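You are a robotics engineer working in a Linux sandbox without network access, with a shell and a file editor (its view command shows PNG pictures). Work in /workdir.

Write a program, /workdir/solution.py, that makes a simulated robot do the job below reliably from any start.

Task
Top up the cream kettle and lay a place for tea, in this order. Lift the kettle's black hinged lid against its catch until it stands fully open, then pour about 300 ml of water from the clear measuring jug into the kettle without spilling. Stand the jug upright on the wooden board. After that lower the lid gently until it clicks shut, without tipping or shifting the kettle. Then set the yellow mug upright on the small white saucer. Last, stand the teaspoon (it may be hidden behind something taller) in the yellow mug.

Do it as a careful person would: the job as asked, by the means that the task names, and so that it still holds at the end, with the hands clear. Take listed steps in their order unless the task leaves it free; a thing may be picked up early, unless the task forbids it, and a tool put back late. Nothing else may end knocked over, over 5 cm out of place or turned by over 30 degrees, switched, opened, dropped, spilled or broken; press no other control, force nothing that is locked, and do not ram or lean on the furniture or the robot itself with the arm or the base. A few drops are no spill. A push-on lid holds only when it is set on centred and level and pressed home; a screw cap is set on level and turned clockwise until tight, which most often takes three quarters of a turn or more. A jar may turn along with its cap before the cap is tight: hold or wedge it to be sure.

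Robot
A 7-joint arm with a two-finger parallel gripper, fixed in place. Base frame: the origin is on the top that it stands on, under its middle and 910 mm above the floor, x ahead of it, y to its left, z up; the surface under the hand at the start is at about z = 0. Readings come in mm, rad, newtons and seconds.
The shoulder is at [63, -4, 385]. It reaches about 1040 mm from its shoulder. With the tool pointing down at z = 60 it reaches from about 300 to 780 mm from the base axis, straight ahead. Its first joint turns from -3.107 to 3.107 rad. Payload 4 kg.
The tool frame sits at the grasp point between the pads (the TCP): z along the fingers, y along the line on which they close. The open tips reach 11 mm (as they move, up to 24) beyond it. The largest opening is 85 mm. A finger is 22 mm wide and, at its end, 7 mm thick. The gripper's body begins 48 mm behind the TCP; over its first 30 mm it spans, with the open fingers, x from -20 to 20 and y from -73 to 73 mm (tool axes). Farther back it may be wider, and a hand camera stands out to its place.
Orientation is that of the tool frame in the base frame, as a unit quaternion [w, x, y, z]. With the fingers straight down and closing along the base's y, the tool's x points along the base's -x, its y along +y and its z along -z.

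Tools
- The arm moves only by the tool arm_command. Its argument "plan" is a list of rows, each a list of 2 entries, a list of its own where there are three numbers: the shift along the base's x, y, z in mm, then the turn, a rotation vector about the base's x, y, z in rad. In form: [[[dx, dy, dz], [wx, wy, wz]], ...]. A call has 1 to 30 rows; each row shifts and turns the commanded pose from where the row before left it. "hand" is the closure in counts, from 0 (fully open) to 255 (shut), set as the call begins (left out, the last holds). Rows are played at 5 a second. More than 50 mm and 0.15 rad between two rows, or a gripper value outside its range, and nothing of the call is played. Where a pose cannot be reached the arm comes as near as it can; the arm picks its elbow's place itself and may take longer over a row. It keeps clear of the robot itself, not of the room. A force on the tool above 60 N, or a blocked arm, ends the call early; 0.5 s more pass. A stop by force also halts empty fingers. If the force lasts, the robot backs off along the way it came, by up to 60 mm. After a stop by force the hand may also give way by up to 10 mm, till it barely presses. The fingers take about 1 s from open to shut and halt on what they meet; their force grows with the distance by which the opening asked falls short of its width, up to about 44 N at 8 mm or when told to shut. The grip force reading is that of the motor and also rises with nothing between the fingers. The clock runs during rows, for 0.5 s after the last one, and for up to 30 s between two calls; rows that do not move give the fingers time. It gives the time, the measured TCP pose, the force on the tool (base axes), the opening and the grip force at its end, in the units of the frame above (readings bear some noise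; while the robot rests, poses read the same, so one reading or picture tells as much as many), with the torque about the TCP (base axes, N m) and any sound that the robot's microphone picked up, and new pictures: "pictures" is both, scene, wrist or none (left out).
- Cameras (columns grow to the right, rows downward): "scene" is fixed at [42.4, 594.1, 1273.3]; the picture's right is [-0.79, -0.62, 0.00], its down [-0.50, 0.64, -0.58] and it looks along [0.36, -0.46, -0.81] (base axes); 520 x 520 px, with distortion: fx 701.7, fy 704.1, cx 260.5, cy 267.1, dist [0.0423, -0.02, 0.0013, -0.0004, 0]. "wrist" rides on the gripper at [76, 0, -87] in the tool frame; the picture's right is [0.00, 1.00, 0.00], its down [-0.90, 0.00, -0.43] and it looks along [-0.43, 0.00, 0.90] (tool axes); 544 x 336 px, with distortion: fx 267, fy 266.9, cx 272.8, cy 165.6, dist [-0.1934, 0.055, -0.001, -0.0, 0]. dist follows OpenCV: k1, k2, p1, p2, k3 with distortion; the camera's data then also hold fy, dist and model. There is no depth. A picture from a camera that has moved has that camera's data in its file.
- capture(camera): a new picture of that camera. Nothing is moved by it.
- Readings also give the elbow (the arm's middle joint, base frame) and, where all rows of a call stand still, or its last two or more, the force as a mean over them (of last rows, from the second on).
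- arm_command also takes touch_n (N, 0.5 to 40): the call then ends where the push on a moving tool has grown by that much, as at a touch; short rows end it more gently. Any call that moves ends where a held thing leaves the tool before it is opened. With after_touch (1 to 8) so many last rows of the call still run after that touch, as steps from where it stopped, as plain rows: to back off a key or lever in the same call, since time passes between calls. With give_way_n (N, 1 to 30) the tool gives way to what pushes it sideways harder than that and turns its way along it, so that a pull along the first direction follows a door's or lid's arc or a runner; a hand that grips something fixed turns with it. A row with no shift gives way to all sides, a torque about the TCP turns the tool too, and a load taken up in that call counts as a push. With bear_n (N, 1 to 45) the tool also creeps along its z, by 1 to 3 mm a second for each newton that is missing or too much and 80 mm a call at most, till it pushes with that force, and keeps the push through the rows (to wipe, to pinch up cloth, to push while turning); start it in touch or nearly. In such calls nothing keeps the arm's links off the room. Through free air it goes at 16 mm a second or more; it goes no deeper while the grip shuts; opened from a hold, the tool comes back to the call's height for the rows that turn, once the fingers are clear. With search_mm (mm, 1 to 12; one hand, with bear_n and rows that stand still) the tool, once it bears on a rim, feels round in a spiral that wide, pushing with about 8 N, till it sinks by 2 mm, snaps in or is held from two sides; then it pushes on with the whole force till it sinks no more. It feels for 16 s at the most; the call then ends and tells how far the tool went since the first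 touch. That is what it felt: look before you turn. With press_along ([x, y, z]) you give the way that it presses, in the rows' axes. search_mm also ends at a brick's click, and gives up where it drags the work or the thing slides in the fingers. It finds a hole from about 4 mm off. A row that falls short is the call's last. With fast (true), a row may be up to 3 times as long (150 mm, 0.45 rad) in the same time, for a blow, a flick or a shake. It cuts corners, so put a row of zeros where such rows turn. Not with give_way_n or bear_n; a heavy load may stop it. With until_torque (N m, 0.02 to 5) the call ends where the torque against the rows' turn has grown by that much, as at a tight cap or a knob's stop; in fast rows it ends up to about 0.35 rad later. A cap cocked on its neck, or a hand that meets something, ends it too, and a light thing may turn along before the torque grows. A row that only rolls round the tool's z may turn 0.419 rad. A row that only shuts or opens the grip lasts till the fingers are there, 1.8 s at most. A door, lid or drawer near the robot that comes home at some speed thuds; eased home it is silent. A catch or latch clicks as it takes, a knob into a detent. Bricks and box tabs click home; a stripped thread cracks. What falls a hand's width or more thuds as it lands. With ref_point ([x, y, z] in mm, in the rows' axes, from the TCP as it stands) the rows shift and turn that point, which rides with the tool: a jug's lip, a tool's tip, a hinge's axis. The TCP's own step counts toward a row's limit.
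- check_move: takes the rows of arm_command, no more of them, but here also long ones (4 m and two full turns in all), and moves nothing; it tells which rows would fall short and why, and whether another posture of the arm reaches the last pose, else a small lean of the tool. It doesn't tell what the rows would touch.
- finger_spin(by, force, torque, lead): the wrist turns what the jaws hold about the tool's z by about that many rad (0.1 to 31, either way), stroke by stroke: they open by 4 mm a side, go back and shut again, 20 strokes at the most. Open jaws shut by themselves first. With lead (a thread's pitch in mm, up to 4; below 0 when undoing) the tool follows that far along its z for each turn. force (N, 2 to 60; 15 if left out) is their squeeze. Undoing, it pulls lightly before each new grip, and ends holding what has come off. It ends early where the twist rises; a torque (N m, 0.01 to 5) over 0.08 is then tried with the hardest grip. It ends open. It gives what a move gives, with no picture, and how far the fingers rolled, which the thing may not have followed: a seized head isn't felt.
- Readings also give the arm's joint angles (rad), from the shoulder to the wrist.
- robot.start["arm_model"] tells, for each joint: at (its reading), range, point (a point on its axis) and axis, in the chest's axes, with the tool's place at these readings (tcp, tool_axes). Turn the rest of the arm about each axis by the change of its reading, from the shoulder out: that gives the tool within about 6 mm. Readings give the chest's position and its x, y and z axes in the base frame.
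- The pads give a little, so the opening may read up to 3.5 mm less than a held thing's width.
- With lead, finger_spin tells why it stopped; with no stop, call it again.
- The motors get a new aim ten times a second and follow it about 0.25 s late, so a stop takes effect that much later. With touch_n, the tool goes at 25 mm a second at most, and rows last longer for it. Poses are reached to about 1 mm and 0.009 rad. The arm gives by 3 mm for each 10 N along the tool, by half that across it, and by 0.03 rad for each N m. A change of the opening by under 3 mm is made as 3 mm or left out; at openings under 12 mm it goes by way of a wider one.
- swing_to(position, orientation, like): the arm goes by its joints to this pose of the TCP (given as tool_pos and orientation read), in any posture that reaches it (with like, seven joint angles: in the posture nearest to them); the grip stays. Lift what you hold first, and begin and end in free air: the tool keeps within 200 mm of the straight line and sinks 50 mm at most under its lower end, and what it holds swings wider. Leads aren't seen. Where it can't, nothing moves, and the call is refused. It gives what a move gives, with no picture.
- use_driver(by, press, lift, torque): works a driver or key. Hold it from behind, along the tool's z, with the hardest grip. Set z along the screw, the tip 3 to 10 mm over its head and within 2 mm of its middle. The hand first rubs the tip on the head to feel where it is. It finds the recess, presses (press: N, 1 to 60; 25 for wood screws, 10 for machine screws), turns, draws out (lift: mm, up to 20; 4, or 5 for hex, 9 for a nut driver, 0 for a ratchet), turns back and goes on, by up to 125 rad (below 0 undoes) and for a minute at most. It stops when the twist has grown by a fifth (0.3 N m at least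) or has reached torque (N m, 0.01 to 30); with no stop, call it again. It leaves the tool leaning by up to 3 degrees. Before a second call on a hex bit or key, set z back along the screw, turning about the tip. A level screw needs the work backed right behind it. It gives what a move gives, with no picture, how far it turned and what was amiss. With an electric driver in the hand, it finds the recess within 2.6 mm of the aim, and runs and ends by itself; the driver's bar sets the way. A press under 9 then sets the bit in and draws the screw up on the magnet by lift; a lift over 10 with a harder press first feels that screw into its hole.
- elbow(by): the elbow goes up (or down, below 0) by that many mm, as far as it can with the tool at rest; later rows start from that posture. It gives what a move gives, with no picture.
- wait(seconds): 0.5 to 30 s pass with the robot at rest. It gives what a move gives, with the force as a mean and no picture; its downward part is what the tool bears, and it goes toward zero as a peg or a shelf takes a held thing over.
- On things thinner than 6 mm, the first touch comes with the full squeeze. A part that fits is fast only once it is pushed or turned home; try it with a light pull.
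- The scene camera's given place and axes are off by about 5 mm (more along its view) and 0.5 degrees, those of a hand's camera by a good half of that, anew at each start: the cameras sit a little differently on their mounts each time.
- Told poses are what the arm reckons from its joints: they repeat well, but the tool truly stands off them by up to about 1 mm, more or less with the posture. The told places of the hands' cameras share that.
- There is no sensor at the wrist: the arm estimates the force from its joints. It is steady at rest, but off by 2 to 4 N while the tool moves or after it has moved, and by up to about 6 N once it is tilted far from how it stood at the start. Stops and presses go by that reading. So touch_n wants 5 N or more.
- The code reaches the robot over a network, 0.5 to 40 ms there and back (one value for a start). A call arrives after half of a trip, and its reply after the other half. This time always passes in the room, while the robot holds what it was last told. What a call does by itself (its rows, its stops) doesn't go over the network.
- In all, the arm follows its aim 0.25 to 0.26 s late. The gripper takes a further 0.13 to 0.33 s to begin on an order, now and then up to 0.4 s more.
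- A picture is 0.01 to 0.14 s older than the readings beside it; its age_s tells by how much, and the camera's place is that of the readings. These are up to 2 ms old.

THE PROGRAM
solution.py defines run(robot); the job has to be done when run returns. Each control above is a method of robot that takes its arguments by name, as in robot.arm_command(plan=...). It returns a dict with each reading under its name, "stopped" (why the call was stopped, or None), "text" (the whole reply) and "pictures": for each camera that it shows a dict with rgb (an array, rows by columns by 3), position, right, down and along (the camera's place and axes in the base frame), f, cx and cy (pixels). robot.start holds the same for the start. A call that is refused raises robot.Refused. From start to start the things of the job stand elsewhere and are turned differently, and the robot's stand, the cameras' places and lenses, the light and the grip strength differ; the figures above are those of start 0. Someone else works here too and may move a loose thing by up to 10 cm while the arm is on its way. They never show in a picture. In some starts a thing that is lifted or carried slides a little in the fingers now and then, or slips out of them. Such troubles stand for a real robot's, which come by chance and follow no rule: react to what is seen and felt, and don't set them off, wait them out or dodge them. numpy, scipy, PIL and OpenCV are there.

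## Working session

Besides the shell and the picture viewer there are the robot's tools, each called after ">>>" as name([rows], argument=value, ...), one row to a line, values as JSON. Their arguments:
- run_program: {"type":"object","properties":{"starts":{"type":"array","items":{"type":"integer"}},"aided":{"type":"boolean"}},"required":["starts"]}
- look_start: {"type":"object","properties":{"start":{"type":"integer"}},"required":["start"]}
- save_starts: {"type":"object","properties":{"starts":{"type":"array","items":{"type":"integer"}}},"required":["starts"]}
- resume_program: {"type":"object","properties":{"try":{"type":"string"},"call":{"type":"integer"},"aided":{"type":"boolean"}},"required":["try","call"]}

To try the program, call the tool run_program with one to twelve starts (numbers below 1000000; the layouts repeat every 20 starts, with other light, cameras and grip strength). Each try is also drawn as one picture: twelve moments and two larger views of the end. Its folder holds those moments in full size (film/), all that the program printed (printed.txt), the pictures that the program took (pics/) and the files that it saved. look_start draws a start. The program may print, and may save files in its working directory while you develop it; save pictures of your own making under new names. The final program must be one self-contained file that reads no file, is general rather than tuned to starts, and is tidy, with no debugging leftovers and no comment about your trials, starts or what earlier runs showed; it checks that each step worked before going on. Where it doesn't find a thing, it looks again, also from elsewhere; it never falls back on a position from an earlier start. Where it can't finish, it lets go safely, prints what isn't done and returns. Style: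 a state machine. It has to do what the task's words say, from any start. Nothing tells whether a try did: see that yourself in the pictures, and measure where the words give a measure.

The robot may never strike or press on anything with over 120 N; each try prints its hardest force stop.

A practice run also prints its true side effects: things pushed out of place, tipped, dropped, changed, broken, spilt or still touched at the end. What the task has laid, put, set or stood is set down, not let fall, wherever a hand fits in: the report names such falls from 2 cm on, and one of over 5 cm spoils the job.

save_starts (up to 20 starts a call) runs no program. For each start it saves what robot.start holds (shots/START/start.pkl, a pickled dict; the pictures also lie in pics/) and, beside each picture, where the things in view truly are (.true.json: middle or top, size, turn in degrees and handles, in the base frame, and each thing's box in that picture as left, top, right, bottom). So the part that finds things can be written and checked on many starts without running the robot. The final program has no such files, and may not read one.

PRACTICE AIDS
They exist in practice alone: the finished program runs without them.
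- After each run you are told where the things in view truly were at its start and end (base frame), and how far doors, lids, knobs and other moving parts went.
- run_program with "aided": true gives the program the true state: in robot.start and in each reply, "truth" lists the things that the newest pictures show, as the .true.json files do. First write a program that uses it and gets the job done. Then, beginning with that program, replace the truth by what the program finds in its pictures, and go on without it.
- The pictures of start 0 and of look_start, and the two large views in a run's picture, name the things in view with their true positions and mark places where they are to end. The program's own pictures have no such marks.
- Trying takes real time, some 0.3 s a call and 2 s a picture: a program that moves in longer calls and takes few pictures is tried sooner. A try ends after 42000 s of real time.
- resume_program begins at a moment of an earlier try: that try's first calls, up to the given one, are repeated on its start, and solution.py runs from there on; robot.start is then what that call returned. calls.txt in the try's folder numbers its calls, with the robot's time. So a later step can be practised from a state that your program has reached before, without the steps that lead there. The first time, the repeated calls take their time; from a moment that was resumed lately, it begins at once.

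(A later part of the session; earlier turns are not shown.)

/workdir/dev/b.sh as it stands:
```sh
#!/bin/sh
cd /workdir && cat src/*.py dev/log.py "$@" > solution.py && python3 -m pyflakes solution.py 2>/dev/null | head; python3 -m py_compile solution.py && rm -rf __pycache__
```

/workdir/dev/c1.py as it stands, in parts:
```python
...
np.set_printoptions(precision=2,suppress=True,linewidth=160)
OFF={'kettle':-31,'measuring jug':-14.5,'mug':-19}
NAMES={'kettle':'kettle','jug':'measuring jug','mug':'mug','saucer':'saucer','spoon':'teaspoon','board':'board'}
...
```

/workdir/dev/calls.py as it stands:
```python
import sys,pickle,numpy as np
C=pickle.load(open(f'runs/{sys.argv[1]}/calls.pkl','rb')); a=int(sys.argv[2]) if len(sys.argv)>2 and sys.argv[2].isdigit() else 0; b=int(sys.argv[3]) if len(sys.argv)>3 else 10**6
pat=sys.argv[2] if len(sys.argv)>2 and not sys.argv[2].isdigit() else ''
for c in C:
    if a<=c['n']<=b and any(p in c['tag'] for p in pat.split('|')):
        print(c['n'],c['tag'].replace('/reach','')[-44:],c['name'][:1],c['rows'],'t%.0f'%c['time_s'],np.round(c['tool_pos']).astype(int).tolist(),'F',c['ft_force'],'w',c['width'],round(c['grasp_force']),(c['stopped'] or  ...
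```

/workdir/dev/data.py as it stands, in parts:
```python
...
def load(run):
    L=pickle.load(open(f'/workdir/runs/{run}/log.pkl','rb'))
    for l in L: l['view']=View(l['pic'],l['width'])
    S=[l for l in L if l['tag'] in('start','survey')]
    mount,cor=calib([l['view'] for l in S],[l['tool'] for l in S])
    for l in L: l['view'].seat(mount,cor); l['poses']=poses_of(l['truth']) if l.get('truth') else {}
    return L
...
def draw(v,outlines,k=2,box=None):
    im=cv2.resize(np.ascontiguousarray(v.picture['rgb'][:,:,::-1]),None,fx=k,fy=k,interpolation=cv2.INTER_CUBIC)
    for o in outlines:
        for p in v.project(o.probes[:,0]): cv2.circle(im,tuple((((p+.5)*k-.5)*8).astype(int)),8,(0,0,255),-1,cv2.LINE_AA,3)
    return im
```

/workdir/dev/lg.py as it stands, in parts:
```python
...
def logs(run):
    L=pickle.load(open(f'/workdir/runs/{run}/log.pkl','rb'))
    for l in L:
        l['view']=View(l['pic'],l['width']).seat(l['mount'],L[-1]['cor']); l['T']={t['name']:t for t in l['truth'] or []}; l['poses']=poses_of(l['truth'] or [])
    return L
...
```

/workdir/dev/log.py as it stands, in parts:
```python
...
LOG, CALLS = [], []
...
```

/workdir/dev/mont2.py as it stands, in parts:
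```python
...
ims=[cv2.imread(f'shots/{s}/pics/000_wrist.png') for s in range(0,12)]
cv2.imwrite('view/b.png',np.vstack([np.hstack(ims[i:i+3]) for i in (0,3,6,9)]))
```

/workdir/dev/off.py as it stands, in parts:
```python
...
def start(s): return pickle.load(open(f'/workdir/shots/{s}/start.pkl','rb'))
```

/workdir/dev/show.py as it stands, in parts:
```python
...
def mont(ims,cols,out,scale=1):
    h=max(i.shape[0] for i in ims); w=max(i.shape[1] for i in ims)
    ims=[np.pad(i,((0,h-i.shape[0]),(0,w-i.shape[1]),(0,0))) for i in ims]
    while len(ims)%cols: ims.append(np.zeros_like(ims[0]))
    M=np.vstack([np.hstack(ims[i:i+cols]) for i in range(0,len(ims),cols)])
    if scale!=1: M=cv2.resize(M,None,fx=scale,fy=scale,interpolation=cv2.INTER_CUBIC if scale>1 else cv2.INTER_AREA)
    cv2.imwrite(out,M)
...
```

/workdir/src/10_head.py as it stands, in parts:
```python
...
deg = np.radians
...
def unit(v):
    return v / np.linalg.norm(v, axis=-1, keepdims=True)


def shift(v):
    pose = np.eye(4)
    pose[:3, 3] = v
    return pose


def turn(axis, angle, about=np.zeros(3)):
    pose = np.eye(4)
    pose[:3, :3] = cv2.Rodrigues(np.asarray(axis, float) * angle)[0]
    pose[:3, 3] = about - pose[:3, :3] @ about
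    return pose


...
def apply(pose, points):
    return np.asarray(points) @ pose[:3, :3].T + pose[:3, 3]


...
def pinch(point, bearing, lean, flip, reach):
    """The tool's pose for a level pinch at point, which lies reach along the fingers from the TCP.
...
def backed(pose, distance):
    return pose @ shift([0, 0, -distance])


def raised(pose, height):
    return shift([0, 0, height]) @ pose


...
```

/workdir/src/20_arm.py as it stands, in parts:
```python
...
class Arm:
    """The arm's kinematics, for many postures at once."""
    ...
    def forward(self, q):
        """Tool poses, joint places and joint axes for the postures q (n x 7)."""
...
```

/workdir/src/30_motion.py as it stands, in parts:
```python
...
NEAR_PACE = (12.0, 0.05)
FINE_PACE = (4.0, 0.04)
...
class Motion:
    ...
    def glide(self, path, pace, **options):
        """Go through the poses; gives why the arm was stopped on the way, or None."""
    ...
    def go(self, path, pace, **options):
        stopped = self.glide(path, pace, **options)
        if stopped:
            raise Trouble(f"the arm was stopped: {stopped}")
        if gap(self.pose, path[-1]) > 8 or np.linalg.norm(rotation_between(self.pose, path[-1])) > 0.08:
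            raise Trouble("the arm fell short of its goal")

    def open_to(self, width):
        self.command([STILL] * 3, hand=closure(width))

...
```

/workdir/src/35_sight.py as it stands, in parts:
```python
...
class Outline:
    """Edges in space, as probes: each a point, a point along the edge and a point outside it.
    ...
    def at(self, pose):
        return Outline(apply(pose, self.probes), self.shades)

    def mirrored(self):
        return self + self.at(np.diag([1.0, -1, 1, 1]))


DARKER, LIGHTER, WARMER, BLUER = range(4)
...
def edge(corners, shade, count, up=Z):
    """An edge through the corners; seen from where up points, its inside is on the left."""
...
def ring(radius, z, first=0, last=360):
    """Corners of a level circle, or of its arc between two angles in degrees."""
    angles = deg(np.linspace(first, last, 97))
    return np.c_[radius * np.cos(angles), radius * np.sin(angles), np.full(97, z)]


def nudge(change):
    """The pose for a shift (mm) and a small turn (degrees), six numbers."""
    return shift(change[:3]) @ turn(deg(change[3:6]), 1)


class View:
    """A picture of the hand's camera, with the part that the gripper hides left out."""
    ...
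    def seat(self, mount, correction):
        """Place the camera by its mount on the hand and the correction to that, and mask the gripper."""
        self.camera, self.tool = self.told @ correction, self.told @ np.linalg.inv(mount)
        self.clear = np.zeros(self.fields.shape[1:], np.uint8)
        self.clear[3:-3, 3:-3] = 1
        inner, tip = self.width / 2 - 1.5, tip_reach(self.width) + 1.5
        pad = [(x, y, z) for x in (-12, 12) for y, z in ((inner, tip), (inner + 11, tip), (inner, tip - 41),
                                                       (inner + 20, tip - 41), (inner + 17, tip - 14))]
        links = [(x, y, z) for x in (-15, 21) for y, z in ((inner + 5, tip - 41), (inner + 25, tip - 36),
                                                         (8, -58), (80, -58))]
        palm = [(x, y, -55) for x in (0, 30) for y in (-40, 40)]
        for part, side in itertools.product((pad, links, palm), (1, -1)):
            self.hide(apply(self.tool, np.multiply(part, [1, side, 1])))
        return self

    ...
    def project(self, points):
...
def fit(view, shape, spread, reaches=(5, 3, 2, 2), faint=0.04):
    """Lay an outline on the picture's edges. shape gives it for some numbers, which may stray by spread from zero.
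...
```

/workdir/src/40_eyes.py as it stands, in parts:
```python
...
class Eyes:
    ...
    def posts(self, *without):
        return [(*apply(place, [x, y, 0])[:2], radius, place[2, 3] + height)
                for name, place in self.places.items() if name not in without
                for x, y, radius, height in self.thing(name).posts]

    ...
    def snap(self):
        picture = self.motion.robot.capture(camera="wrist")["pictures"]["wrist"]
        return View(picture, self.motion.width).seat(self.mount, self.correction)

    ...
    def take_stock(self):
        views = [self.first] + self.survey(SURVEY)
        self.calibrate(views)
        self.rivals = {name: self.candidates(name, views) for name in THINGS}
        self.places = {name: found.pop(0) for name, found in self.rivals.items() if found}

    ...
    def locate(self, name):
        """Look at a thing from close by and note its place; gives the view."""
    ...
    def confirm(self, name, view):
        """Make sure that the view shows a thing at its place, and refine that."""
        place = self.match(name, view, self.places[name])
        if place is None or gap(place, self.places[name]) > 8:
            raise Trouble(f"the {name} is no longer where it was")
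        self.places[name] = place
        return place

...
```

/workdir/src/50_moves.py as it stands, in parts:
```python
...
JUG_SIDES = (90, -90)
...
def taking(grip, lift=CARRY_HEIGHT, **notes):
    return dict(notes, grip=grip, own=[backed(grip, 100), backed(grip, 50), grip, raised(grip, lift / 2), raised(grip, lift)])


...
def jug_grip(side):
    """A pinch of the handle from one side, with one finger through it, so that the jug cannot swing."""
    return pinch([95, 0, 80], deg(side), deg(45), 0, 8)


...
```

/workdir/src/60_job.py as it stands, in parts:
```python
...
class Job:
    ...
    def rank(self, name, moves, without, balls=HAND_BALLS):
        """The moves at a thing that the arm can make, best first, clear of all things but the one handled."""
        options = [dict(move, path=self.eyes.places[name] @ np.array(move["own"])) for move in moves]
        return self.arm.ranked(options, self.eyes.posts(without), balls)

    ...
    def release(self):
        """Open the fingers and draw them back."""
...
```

View /workdir/view/a.png

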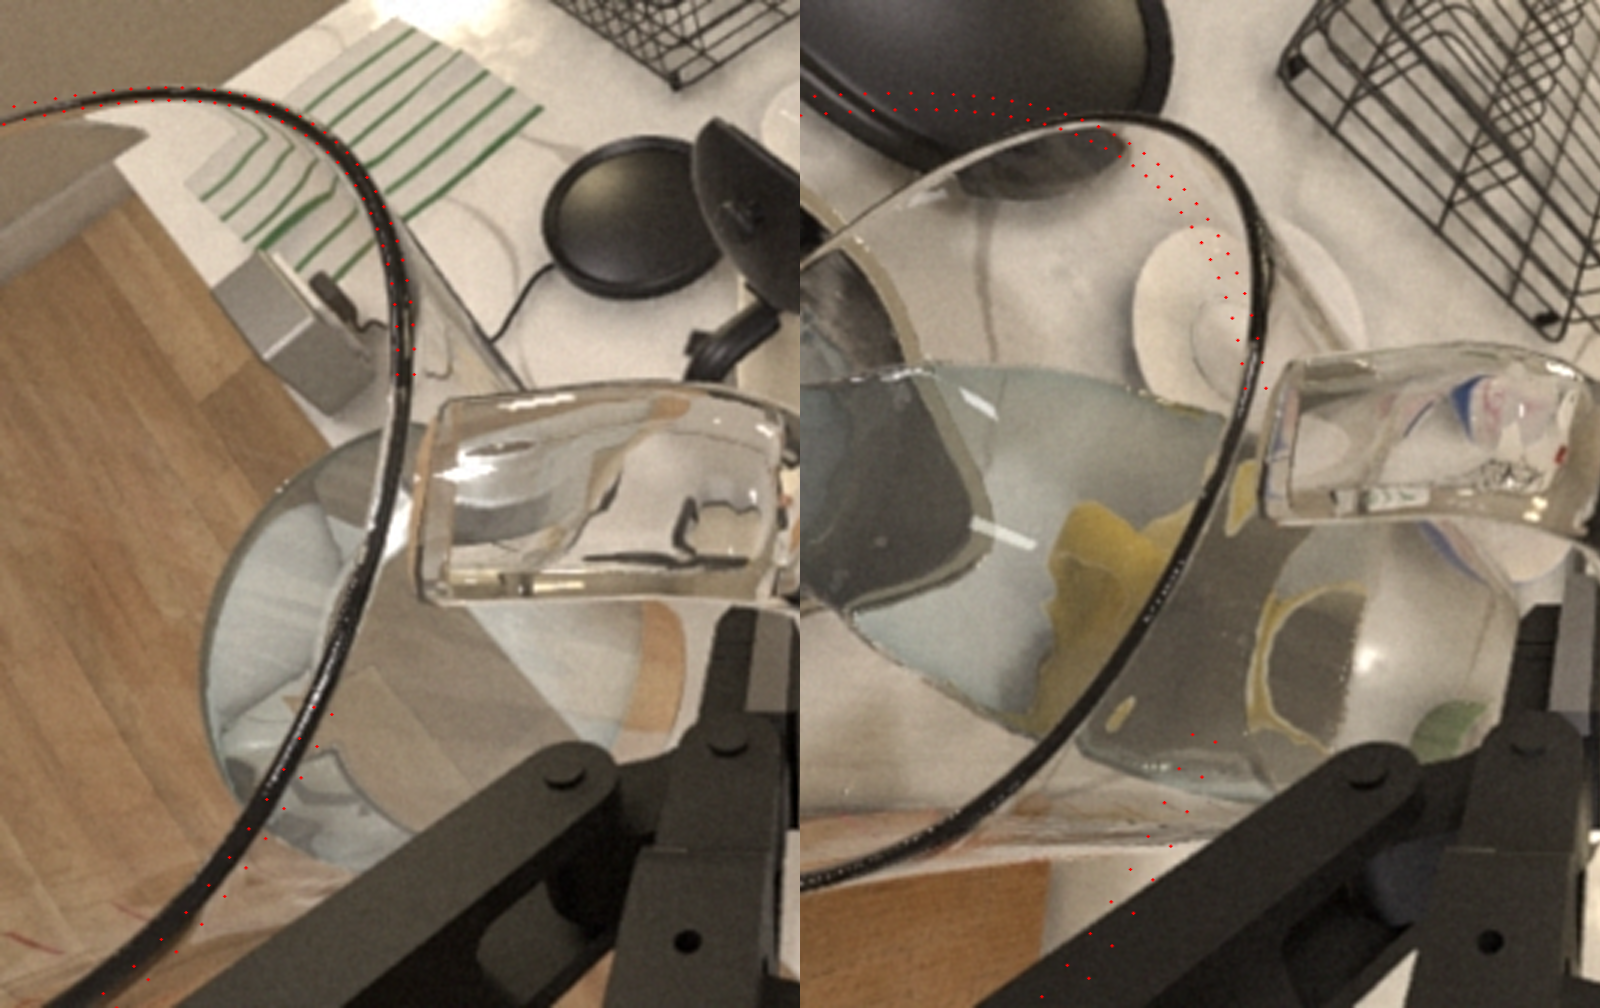

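```bash
cd /workdir && cat > dev/t.py <<'EOF'
exec(open('/workdir/dev/lg.py').read())
L={l['n']:l for l in logs('009_start4')}
ims=[]
K=pickle.load(open('runs/005_start4/log.pkl','rb'))+pickle.load(open('runs/005_start0/log.pkl','rb'))
vs=[L[45]['view'],L[26]['view']]+[View(k['pic'],k['r']['width']).seat(L[45]['mount'],np.eye(4)) for k in K if k['tag'] in('atknob','lid open')][:2]
for v in vs:
    im=np.ascontiguousarray(v.picture['rgb'][:,:,::-1]); im=(255*(im/255)**.6).astype(np.uint8)
    c,_=cv2.findContours(v.clear,cv2.RETR_LIST,cv2.CHAIN_APPROX_NONE); cv2.drawContours(im,c,-1,(0,0,255),1); ims.append(im[130:])
mont(ims,2,'view/a.png',1.4)
EOF
python3 dev/t.py
```

```text
(no output)
```

View /workdir/view/a.png

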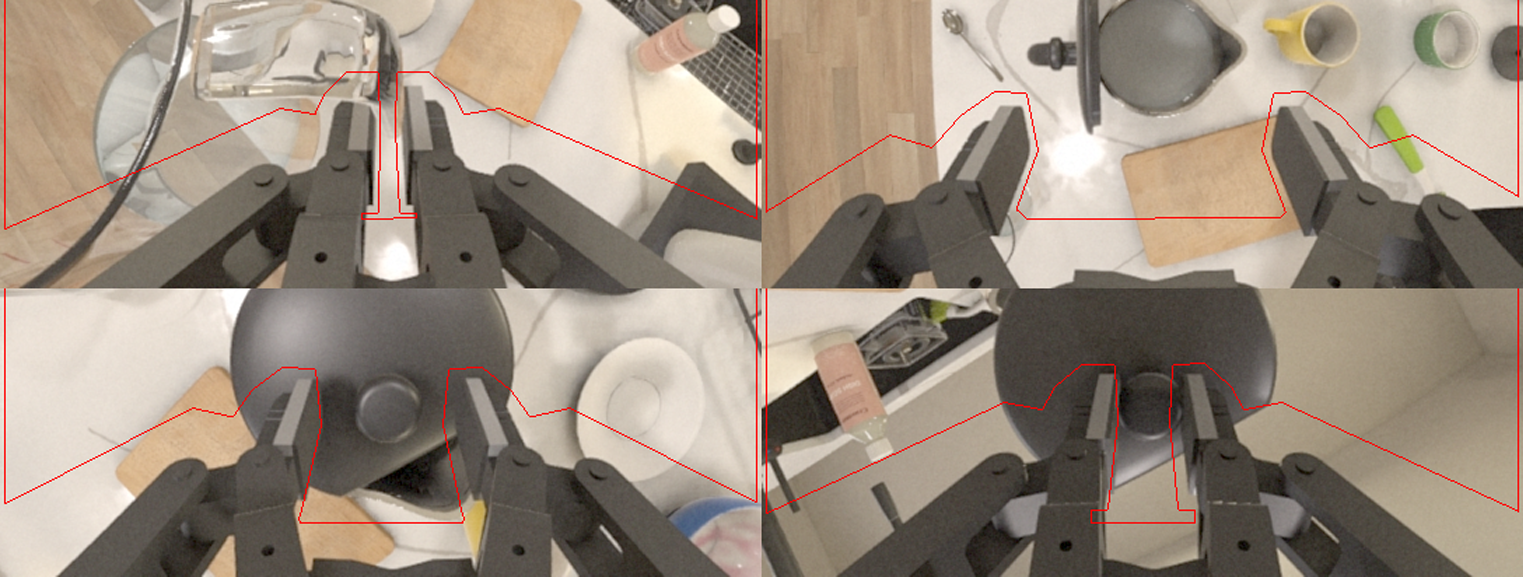

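```bash
cd /workdir && python3 - <<'EOF'
p='/workdir/src/35_sight.py'; s=open(p).read()
i=s.index('        pad = [(x, y, z)'); j=s.index('        for part, side in itertools.product((pad')
s=s[:i]+'''        pad = [(x, inner + y, tip + z) for x in (-12, 12) for y, z in ((0, 0), (10, 0), (16, -18), (18, -41), (0, -41))]
        links = [(x, inner + y, tip + z) for x in (-15, 19.5) for y, z in ((1, -47), (23, -47), (59, -82), (1, -82))]
        palm = [(x, y, -58) for x in (0, 30) for y in (0, 24)]
'''+s[j:]
open(p,'w').write(s)
EOF
python3 dev/t.py; cp view/a.png view/b.png
cat > dev/t.py <<'EOF'
exec(open('/workdir/dev/lg.py').read())
L={l['n']:l for l in logs('009_start4')}
g=jug_grip(-90) if L[40]['grip'][1,3]<0 else jug_grip(90)
def tube(corners,count,radius,eye):
    m=edge(corners,DARKER,count); m=m.mirrored().probes
    out=unit(np.cross(m[:,1]-m[:,0],m[:,0]-eye))[:,None]; 
    base=np.stack([m[:,0],m[:,1],m[:,0]+out[:,0]],1)
    return Outline(base+radius*out,[DARKER]*len(m))+Outline(base-radius*out,[LIGHTER]*len(m))
ims=[]; print(g[:3,3])
for n in (40,44,45,49,53):
    l=L[n]; v=l['view']; t=l['T']['measuring jug']; N=v.tool@np.linalg.inv(g); eye=apply(np.linalg.inv(N),v.camera[:3,3])
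    print(n,'true centre in nominal',apply(np.linalg.inv(N),t['centre']).round(1),'handle',apply(np.linalg.inv(N),t['handles'][0]).round(1),'tilt',t['tilt'],'nominal',np.degrees(np.arccos(N[2,2])).round(1))
    C=np.array([95.,0,80]); k0=np.array([0,0,-2,0,-4,-6,0] if n<49 else [0,0,-8,0,-10,-14,0])
    P=lambda k:N@shift(C)@nudge(k+k0)@shift(-C)
    sh=lambda k:tube(ring(58.7,145,0,125),40,.8+k[6],eye).at(P(k))
    k,q=fit(v,sh,[2,6,6,6,6,8,.2],(24,24,12,8,5,3,3,3),.1)
    print('   ',(k+k0).round(1),round(q,2),apply(np.linalg.inv(N)@P(k),[14.5,0,72.5]).round(1),np.degrees(np.arccos(P(k)[2,2])).round(1))
    if n in(45,53): ims.append(draw(v,[sh(k)],2)[:,:750])
mont([cv2.resize(cv2.imread('view/b.png'),None,fx=.98,fy=.98),np.hstack(ims)],1,'view/a.png')
EOF
python3 dev/t.py
```

```text
[95.   -5.66 85.66]
40 true centre in nominal [16.  11.  63.8] handle [95.2 13.3 78.5] tilt 5 nominal 0.5
    [-0.7 -0.4 -1.2 -2.  -2.9 -3.8  0. ] 1.0 [14.5  4.6 67.1] 3.5
44 true centre in nominal [15.9 11.9 64. ] handle [95.  13.9 78.1] tilt 5 nominal 0.1
    [-0.2 -0.7 -0.5 -2.3 -3.1 -3.6  0. ] 0.99 [14.9  4.  67.5] 3.8
45 true centre in nominal [15.8 11.8 64.1] handle [95.  13.8 78.2] tilt 5 nominal 0.1
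    [-0.3 -0.6 -0.6 -2.3 -3.1 -3.6  0. ] 0.99 [14.9  3.9 67.5] 3.8
49 true centre in nominal [18.6 22.3 47.1] handle [97.5 20.9 68. ] tilt 51 nominal 41.7
    [ -1.8   2.5 -12.2  -2.4  -8.7 -12.2   0. ] 0.93 [16.5 18.7 47.9] 50.1
53 true centre in nominal [18.5 22.6 47.7] handle [96.4 20.5 67.8] tilt 67 nominal 57.4
    [ -1.9   2.6 -12.3  -2.5  -8.5 -12.2  -0. ] 0.89 [16.4 18.8 48. ] 66.0
```

View /workdir/view/a.png

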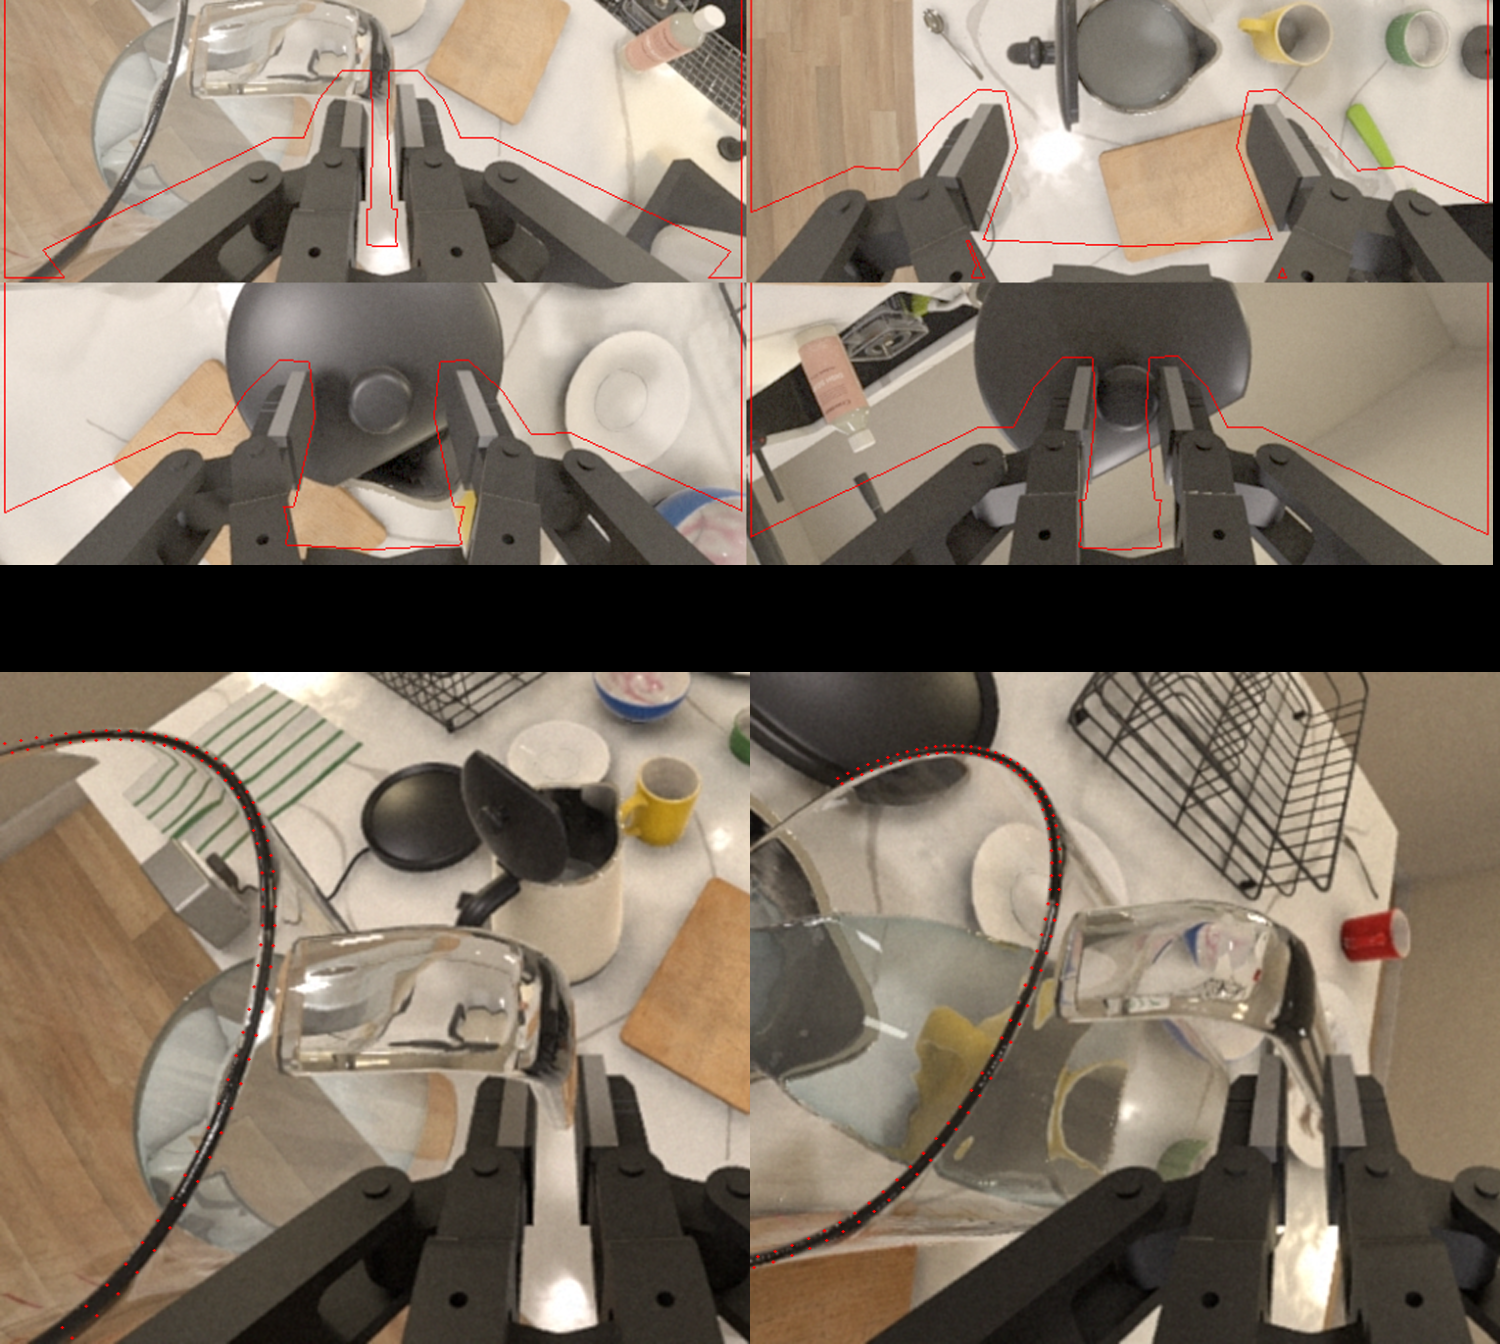

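```bash
cd /workdir && cat > dev/x1.py <<'EOF'
TESTS=[(80,45,8),(80,45,0),(85,45,-6),(80,60,8),(80,60,0),(80,75,4)]
def SETUP(job,robot):
    m,e=job.motion,job.eyes
    def truth():
        e.snap(); t=[t for t in LOG[-1]['truth'] if t['name']=='measuring jug']; return t[0] if t else None
    def rel(g):
        t=truth()
        if not t: return '?'
        I=g@np.linalg.inv(m.pose); h=apply(I,t['handles'][0])-[95,0,80]; c=apply(I,t['centre'])-[14.5,0,72.5]
        return 'h%d,%d,%d c%d,%d t%d w%.1f'%(*h.round(),*c[1:].round(),t['tilt'],m.width)
    def main():
        e.take_stock()
        for z,lean,reach in TESTS:
            try:
                e.locate('jug'); J=e.places['jug']
                opts=job.rank('jug',[taking(pinch([95,0,z],deg(s),deg(lean),0,reach),lift=120) for s in JUG_SIDES],'jug')
                o=m.reach(opts,e.posts()); g=o['grip']; J=e.confirm('jug',e.snap()); job.opening=30; m.open_to(30)
                m.go([J@backed(g,70),J@g],NEAR_PACE,touch_n=12); out=[rel(g)]
                m.open_to(0); out.append(rel(g))
                m.go([raised(J@g,20)],FINE_PACE); out.append(rel(g))
                m.go([raised(J@g,80)],NEAR_PACE)
                T=lambda a:raised(J,80)@turn(Y,-deg(a),np.array([95,0,80.]))@g
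                for a in(20,38,0):
                    m.go([T(a)],NEAR_PACE); out.append(rel(g))
                m.go([raised(J@g,35)],NEAR_PACE); m.glide([J@g],FINE_PACE,touch_n=10)
                print(z,lean,reach,'%d N'%m.reading['grasp_force'],' | '.join(out))
            except Trouble as t: print(z,lean,reach,t)
            job.release()
    job.run=main
EOF
dev/b.sh dev/x1.py
```

```text
(no output)
```

>>> run_program(starts=[4,7], aided=true)

```text
start 4: the program ran to its end; ended at 209 s after 100 calls; force stops 0; side effects: none; picture: runs/010_start4/film.png
truly, at the start (base frame, mm): kettle lid middle [659.0, -27.0, 199.0], turned to -0.0 degrees (shut 0.0, open 82.0); measuring jug middle [445.0, 197.0, 73.0], turned 167.0 degrees; kettle middle [660.0, 1.0, 98.0], turned 90.0 degrees; board top [453.0, -122.0, 14.0], turned 103.0 degrees; mug middle [679.0, -228.0, 48.0], turned 77.0 degrees; saucer top [850.0, -230.0, 6.0], turned 0.0 degrees; teaspoon middle [676.0, 237.0, 7.0], turned 40.0 degrees; dish soap cap middle [243.0, -274.0, 183.0], turned -110.0 degrees; dish soap bottle middle [243.0, -274.0, 95.0], turned -110.0 degrees
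truly, at the end (base frame, mm): kettle lid middle [659.0, -27.0, 199.0], turned to -0.0 degrees (shut 0.0, open 82.0); measuring jug middle [444.0, 163.0, 73.0], turned 157.0 degrees; kettle middle [660.0, 1.0, 98.0], turned 90.0 degrees; board top [453.0, -122.0, 14.0], turned 103.0 degrees; mug middle [679.0, -228.0, 48.0], turned 77.0 degrees; saucer top [850.0, -230.0, 6.0], turned 0.0 degrees; teaspoon middle [676.0, 237.0, 7.0], turned 40.0 degrees; wooden board middle [453.0, -122.0, 7.0], turned 103.0 degrees; dish soap cap middle [243.0, -274.0, 183.0], turned -110.0 degrees; kettle switch middle [757.0, 25.0, 22.0], turned to -0.0 degrees (shut 0.0, open 14.0); dish soap bottle middle [243.0, -274.0, 95.0], turned -110.0 degrees
truly, parts that move: kettle lid turns from 0 (shut) to 82 (open) degrees: -0 at the start, -0 to -0 on the way, -0 at the end; kettle switch turns from 0 (shut) to 14 (open) degrees: -0 at the start, -0 to -0 on the way, -0 at the end
80 45 8 39 N h-6,12,-1 c9,0 t0 w29.6 | h0,12,-1 c10,-2 t0 w10.1 | h-1,12,-2 c9,-8 t5 w10.1 | h-1,12,-2 c9,-7 t24 w10.1 | h-1,12,-2 c10,-8 t42 w10.1 | h-1,13,-2 c9,-7 t4 w10.4
80 45 0 39 N h-7,15,-1 c11,-1 t0 w29.6 | h0,15,-2 c14,-3 t0 w10.1 | h0,14,-1 c14,-6 t5 w10.1 | h-1,15,-2 c14,-6 t23 w10.1 | h-1,15,-2 c14,-6 t41 w10.1 | h0,14,-1 c14,-6 t4 w10.1
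85 45 -6 40 N h-10,19,0 c13,0 t0 w30.0 | h0,19,-2 c19,-2 t0 w10.1 | h0,19,-2 c18,-5 t5 w10.1 | h0,20,-2 c18,-6 t23 w10.1 | h0,20,-2 c18,-6 t41 w10.1 | h0,20,-2 c18,-7 t4 w10.1
80 60 8 it is out of the arm's reach
80 60 0 it is out of the arm's reach
80 75 4 it is out of the arm's reach
done 0 t 209.0 ml [] lid []

start 7: the program ran to its end; ended at 234 s after 111 calls; force stops 0; side effects: jug tipped; spilled 320 ml or g; something was spilt; picture: runs/010_start7/film.png
truly, at the start (base frame, mm): kettle lid middle [609.0, 23.0, 199.0], turned to -0.0 degrees (shut 0.0, open 82.0); measuring jug middle [335.0, 167.0, 73.0], turned 58.0 degrees; kettle middle [610.0, 51.0, 98.0], turned 90.0 degrees; board top [380.0, -80.0, 14.0], turned 0.0 degrees; mug middle [630.0, -245.0, 48.0], turned 96.0 degrees; saucer top [800.0, -180.0, 6.0], turned 0.0 degrees; teaspoon middle [696.0, 253.0, 7.0], turned 124.0 degrees; dish soap cap middle [193.0, -224.0, 183.0], turned -110.0 degrees
truly, at the end (base frame, mm): kettle lid middle [609.0, 23.0, 199.0], turned to -0.0 degrees (shut 0.0, open 82.0); measuring jug middle [393.0, 126.0, 48.0], turned -29.0 degrees; kettle middle [610.0, 51.0, 98.0], turned 90.0 degrees; board top [380.0, -80.0, 14.0], turned 0.0 degrees; mug middle [630.0, -245.0, 48.0], turned 96.0 degrees; saucer top [800.0, -180.0, 6.0], turned 0.0 degrees; teaspoon middle [696.0, 253.0, 7.0], turned 124.0 degrees; wooden board middle [380.0, -80.0, 7.0], turned 0.0 degrees
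truly, parts that move: kettle lid turns from 0 (shut) to 82 (open) degrees: -0 at the start, -0 to -0 on the way, -0 at the end; kettle switch turns from 0 (shut) to 14 (open) degrees: -0 at the start, -0 to -0 on the way, -0 at the end
80 45 8 20 N h-6,15,-1 c9,0 t0 w29.9 | h0,14,-1 c9,-1 t0 w9.9 | h-1,14,-2 c13,-11 t7 w10.3 | h0,14,-1 c15,-14 t29 w10.8 | h1,14,-3 c14,-13 t46 w10.3 | h0,15,-2 c15,-14 t9 w10.8
80 45 0 20 N h-7,20,0 c12,0 t0 w29.2 | h1,19,0 c16,0 t0 w9.9 | h0,19,-1 c19,-11 t8 w10.8 | h-1,19,0 c19,-12 t28 w10.8 | h0,19,-1 c20,-12 t46 w10.8 | h-1,19,0 c19,-12 t9 w10.8
85 45 -6 20 N h-9,20,-1 c14,0 t0 w30.4 | h0,21,-2 c20,-2 t0 w9.9 | h0,20,-2 c19,-11 t7 w10.3 | h0,21,-3 c21,-13 t27 w11.3 | h0,20,-2 c20,-12 t45 w10.8 | h-1,21,-2 c20,-12 t8 w11.3
80 60 8 the arm fell short of its goal
80 60 0 the arm fell short of its goal
80 75 4 the arm fell short of its goal
done 0 t 233.9 ml [] lid []
```

```bash
cd /workdir && python3 dev/calls.py 010_start7 76 92; cat > dev/t.py <<'EOF'
exec(open('/workdir/dev/lg.py').read())
for l in logs('009_start4'):
    if l['n'] in(26,45,49,53,59) and 'kettle' in l['T']: print(l['n'],l['T']['kettle']['centre'],l['T']['kettle']['yaw'])
def clear(lean,reach,w,x0=95,z0=80):
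    a=optimize.brentq(lambda a:2*(13.2+55*np.cos(a)-37.5*np.sin(a)-25.7)-w,-.1,1)
    j=np.array([13.2+55*np.cos(a)-37.5*np.sin(a),-84.1+55*np.sin(a)+37.5*np.cos(a)]); k=np.array([30.6+31.5*np.cos(a)+3.76*np.sin(a),-90+31.5*np.sin(a)-3.76*np.cos(a)])
    P=np.array([[xt,s*p[0],p[1]] for p in np.linspace(j,k,20) for xt in(-13.5,13.5) for s in(1,-1)])
    Q=apply(pinch([x0,0,z0],-np.pi/2,deg(lean),0,reach),P); Q=Q[Q[:,2]<148]
    return (np.hypot(Q[:,0],Q[:,1])-(48+.081*Q[:,2])-5).min()
for lean in(45,50,55,60):
    print(lean,[(r,round(clear(lean,r,30),1),round(clear(lean,r,19,96.5),1),round(clear(lean,r,10),1)) for r in(4,8,12,16,20)])
EOF
python3 dev/t.py | sed 's/np.float64//g'
```

```text
77  a 6 t175 [360, 250, 161] F [-1.3, -0.2, -3.4] w 11.3 21  
78  a 8 t177 [360, 248, 162] F [0.1, 0.3, -6.8] w 11.3 21  
80  a 7 t179 [359, 248, 161] F [0.4, 0.3, -5.4] w 10.8 21  
82  a 14 t182 [360, 249, 160] F [-0.3, 0.0, -5.6] w 11.3 21  
84  a 4 t183 [360, 249, 116] F [-0.6, 0.8, -3.4] w 11.3 21  
85  a 9 t186 [360, 248, 83] F [0.0, 2.7, 3.2] w 9.9 21  
86 release/open_to a 3 t188 [361, 248, 84] F [1.5, 1.0, 1.1] w 29.2 0  
87 release a 9 t191 [417, 203, 151] F [-1.3, 0.2, -0.5] w 29.7 0  
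88 release/open_to a 3 t193 [417, 204, 151] F [-0.9, 0.0, -0.7] w 85.1 0  
89 locate:jug/look/travel a 30 t199 [320, 235, 278] F [-0.6, -0.6, -0.5] w 85.1 0  
90 locate:jug/look/travel a 29 t206 [233, 215, 252] F [0.3, -0.1, 0.5] w 85.1 0  
92 reach/travel a 7 t208 [279, 320, 134] F [0.0, -0.4, -0.1] w 85.1 0  
26 [660.0, 2.0, 98.0] 90.0
45 [660.0, 2.0, 98.0] 90.0
49 [660.0, 2.0, 98.0] 90.0
53 [660.0, 2.0, 98.0] 90.0
59 [655.0, 25.0, 98.0] 83.0
45 [(4, (-10.1), (-6.9), (-7.1)), (8, (-8.8), (-5.5), (-5.5)), (12, (-7.6), (-4.1), (-4.0)), (16, (-6.4), (-2.7), (-2.4)), (20, (-5.2), (-1.3), (-0.9))]
50 [(4, (-8.0), (-4.4), (-4.1)), (8, (-6.8), (-2.9), (-2.5)), (12, (-5.6), (-1.4), (-0.9)), (16, (-4.3), (0.0), (0.7)), (20, (-3.1), (1.5), (2.3))]
55 [(4, (-6.4), (-2.2), (-1.7)), (8, (-5.2), (-0.7), (-0.0)), (12, (-3.9), (0.7), (1.6)), (16, (-2.6), (2.2), (3.3)), (20, (-1.4), (3.7), (5.0))]
60 [(4, (-5.1), (-0.5), (0.4)), (8, (-3.8), (1.0), (2.1)), (12, (-2.5), (2.5), (3.8)), (16, (-1.2), (4.1), (5.5)), (20, (0.3), (5.6), (7.1))]
```

```bash
cd /workdir && python3 dev/calls.py 010_start7 94 111; python3 dev/lg.py '91|93|100|102' 2 010_start7
```

```text
94 open_to a 3 t210 [278, 320, 134] F [-0.1, 0.3, -0.6] w 29.9 0  
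95  a 9 t215 [341, 266, 85] F [-2.3, 3.3, 0.8] w 29.9 0  
97 open_to a 3 t217 [341, 265, 85] F [-2.9, 0.2, 0.7] w 10.3 21  
99  a 5 t219 [342, 266, 104] F [-2.1, 0.2, -6.6] w 9.9 20  
101  a 6 t221 [341, 265, 164] F [-1.9, 0.5, -6.4] w 9.9 21  
102  a 7 t223 [341, 265, 164] F [-0.9, -0.2, -5.8] w 9.9 21  
104  a 7 t225 [341, 265, 164] F [-1.5, -1.3, -6.9] w 9.9 20  
105 release/open_to a 3 t226 [341, 265, 164] F [-1.3, 0.1, -0.4] w 29.7 0  
106 release a 9 t227 [332, 269, 169] F [-1.3, -1.4, -0.7] w 29.7 0  ["out of reach, approached as far as the arm can: row 2 (row 2: the arm would meet the robot's body; short by 11"]
107 release/open_to a 3 t229 [332, 269, 169] F [-1.2, -1.2, -0.7] w 85.1 0  
108 locate:jug/look/travel a 10 t231 [251, 256, 216] F [-0.5, -1.0, -1.6] w 85.1 0  ["out of reach, approached as far as the arm can: row 5 (row 5: the arm would meet the robot's body; short by 15"]
109 release/open_to a 3 t232 [251, 256, 216] F [-0.6, -0.9, -1.5] w 85.1 0  
110 locate:jug/look/travel a 5 t233 [251, 256, 216] F [-0.6, -0.8, -1.6] w 85.1 0  ["out of reach, approached as far as the arm can: row 1 (row 1: the arm would meet the robot's body; short by 15"]
111 release/open_to a 3 t234 [251, 256, 216] F [-0.6, -0.9, -1.5] w 85.1 0  
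```

View /workdir/runs/010_start7/film.png

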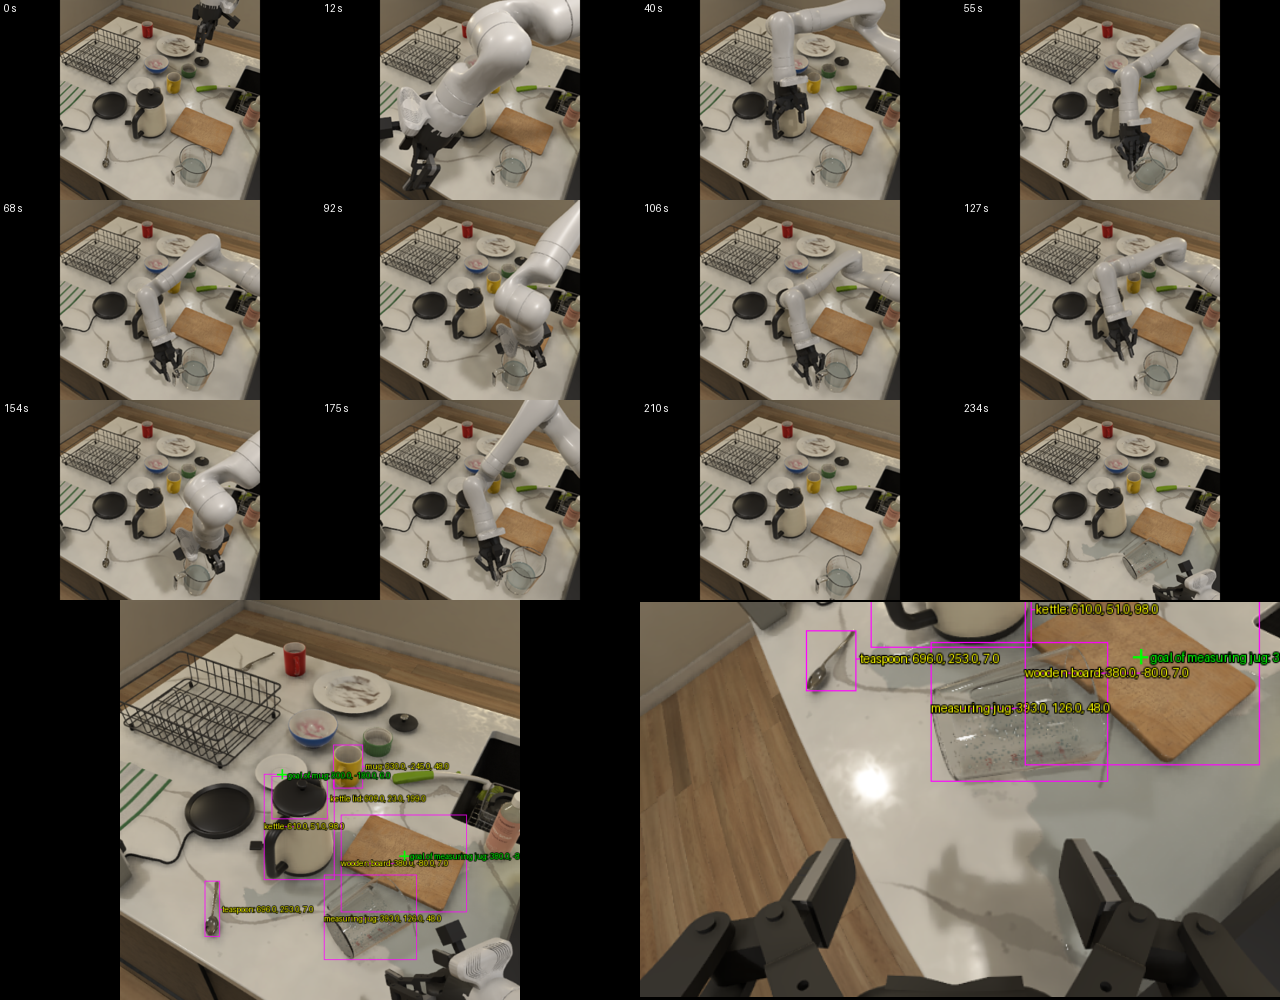

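```bash
cd /workdir && cat > dev/t.py <<'EOF'
exec(open('/workdir/dev/lg.py').read())
C=pickle.load(open('runs/010_start7/calls.pkl','rb')); arm=Arm(start(7))
for c in C:
    if c['n'] in(101,102,106,108):
        p,pl,_=arm.forward(np.array(c['joint angles'])[None]); print(c['n'],c['note'],c['joint angles'],pl[0,[3,5,6]].round().tolist())
print([np.round(start(s)['pictures']['scene']['position']).astype(int).tolist() for s in range(20)])
print(start(0).keys(), start(0)['arm_model'].keys())
EOF
python3 dev/t.py; ls runs/009_start4/film
```

```text
101 ["joints allow a turn about the tool's z of: [0.698, -6.283]"] [1.511, 0.986, 0.168, 1.864, 0.836, 1.117, -2.777] [[86.0, 351.0, 616.0], [136.0, 436.0, 318.0], [247.0, 343.0, 234.0]]
102 ["joints allow a turn about the tool's z of: [0.0, -6.283]"] [1.848, 1.052, 0.553, 2.019, 0.749, 0.78, -3.037] [[-34.0, 355.0, 591.0], [103.0, 397.0, 311.0], [232.0, 326.0, 231.0]]
106 ["out of reach, approached as far as the arm can: row 2 (row 2: the arm would meet the robot's body; short by 11.0 mm and 0.0 rad)", "joints allow a turn about the tool's z of: [0.0, -6.283]"] [1.911, 1.059, 0.597, 2.028, 0.703, 0.768, -3.049] [[-57.0, 350.0, 588.0], [89.0, 396.0, 313.0], [220.0, 327.0, 235.0]]
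108 ["out of reach, approached as far as the arm can: row 5 (row 5: the arm would meet the robot's body; short by 15.0 mm and 0.052 rad)", "joints allow a turn about the tool's z of: [0.175, 0.0]"] [1.974, 0.679, 0.503, 2.187, 0.642, 0.799, -2.74] [[-39.0, 248.0, 710.0], [45.0, 352.0, 426.0], [156.0, 300.0, 312.0]]
[[42, 594, 1273], [316, -597, 849], [1244, 799, 923], [876, -502, 983], [1143, 84, 984], [354, -424, 1021], [993, 526, 879], [238, 585, 910], [484, -681, 899], [798, 639, 932], [1063, -77, 964], [638, 948, 846], [255, 498, 1002], [1043, 603, 811], [781, -560, 939], [173, -538, 904], [1037, 643, 849], [-85, 819, 860], [1222, -195, 870], [980, -434, 992]]
dict_keys(['stopped', 'text', 'time_s', 'tool_pos', 'orientation', 'ft_force', 'wrist_torque', 'width', 'grasp_force', 'joint angles', 'elbow', 'chest position', 'chest axes', 'pictures', 'arm_model']) dict_keys(['at', 'range', 'point', 'axis', 'slides', 'tcp', 'tool_axes'])
00_0s.png
01_18s.png
02_29s.png
03_49s.png
04_70s.png
05_92s.png
06_107s.png
07_133s.png
08_149s.png
09_182s.png
10_208s.png
11_245s.png
```

```bash
cd /workdir && cat > dev/t.py <<'EOF'
exec(open('/workdir/dev/lg.py').read())
ims=[]
for s in (4,10,18,19,8,3):
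    p=start(s)['pictures']['scene']; v=View(p,85); v.camera=v.told
    im=np.ascontiguousarray(p['rgb'][:,:,::-1])
    for y in (200,300,400,500):
        for x in (-100,0,100):
            u=v.project(np.array([[x,y,0.]]))[0]; cv2.circle(im,tuple(u.astype(int)),2,(0,0,255) if x else (0,255,0),-1)
    cv2.putText(im,str(s),(3,14),0,.5,(0,255,255),1); ims.append(im[:330])
mont(ims,3,'view/a.png')
EOF
python3 dev/t.py
```

```text
(no output)
```

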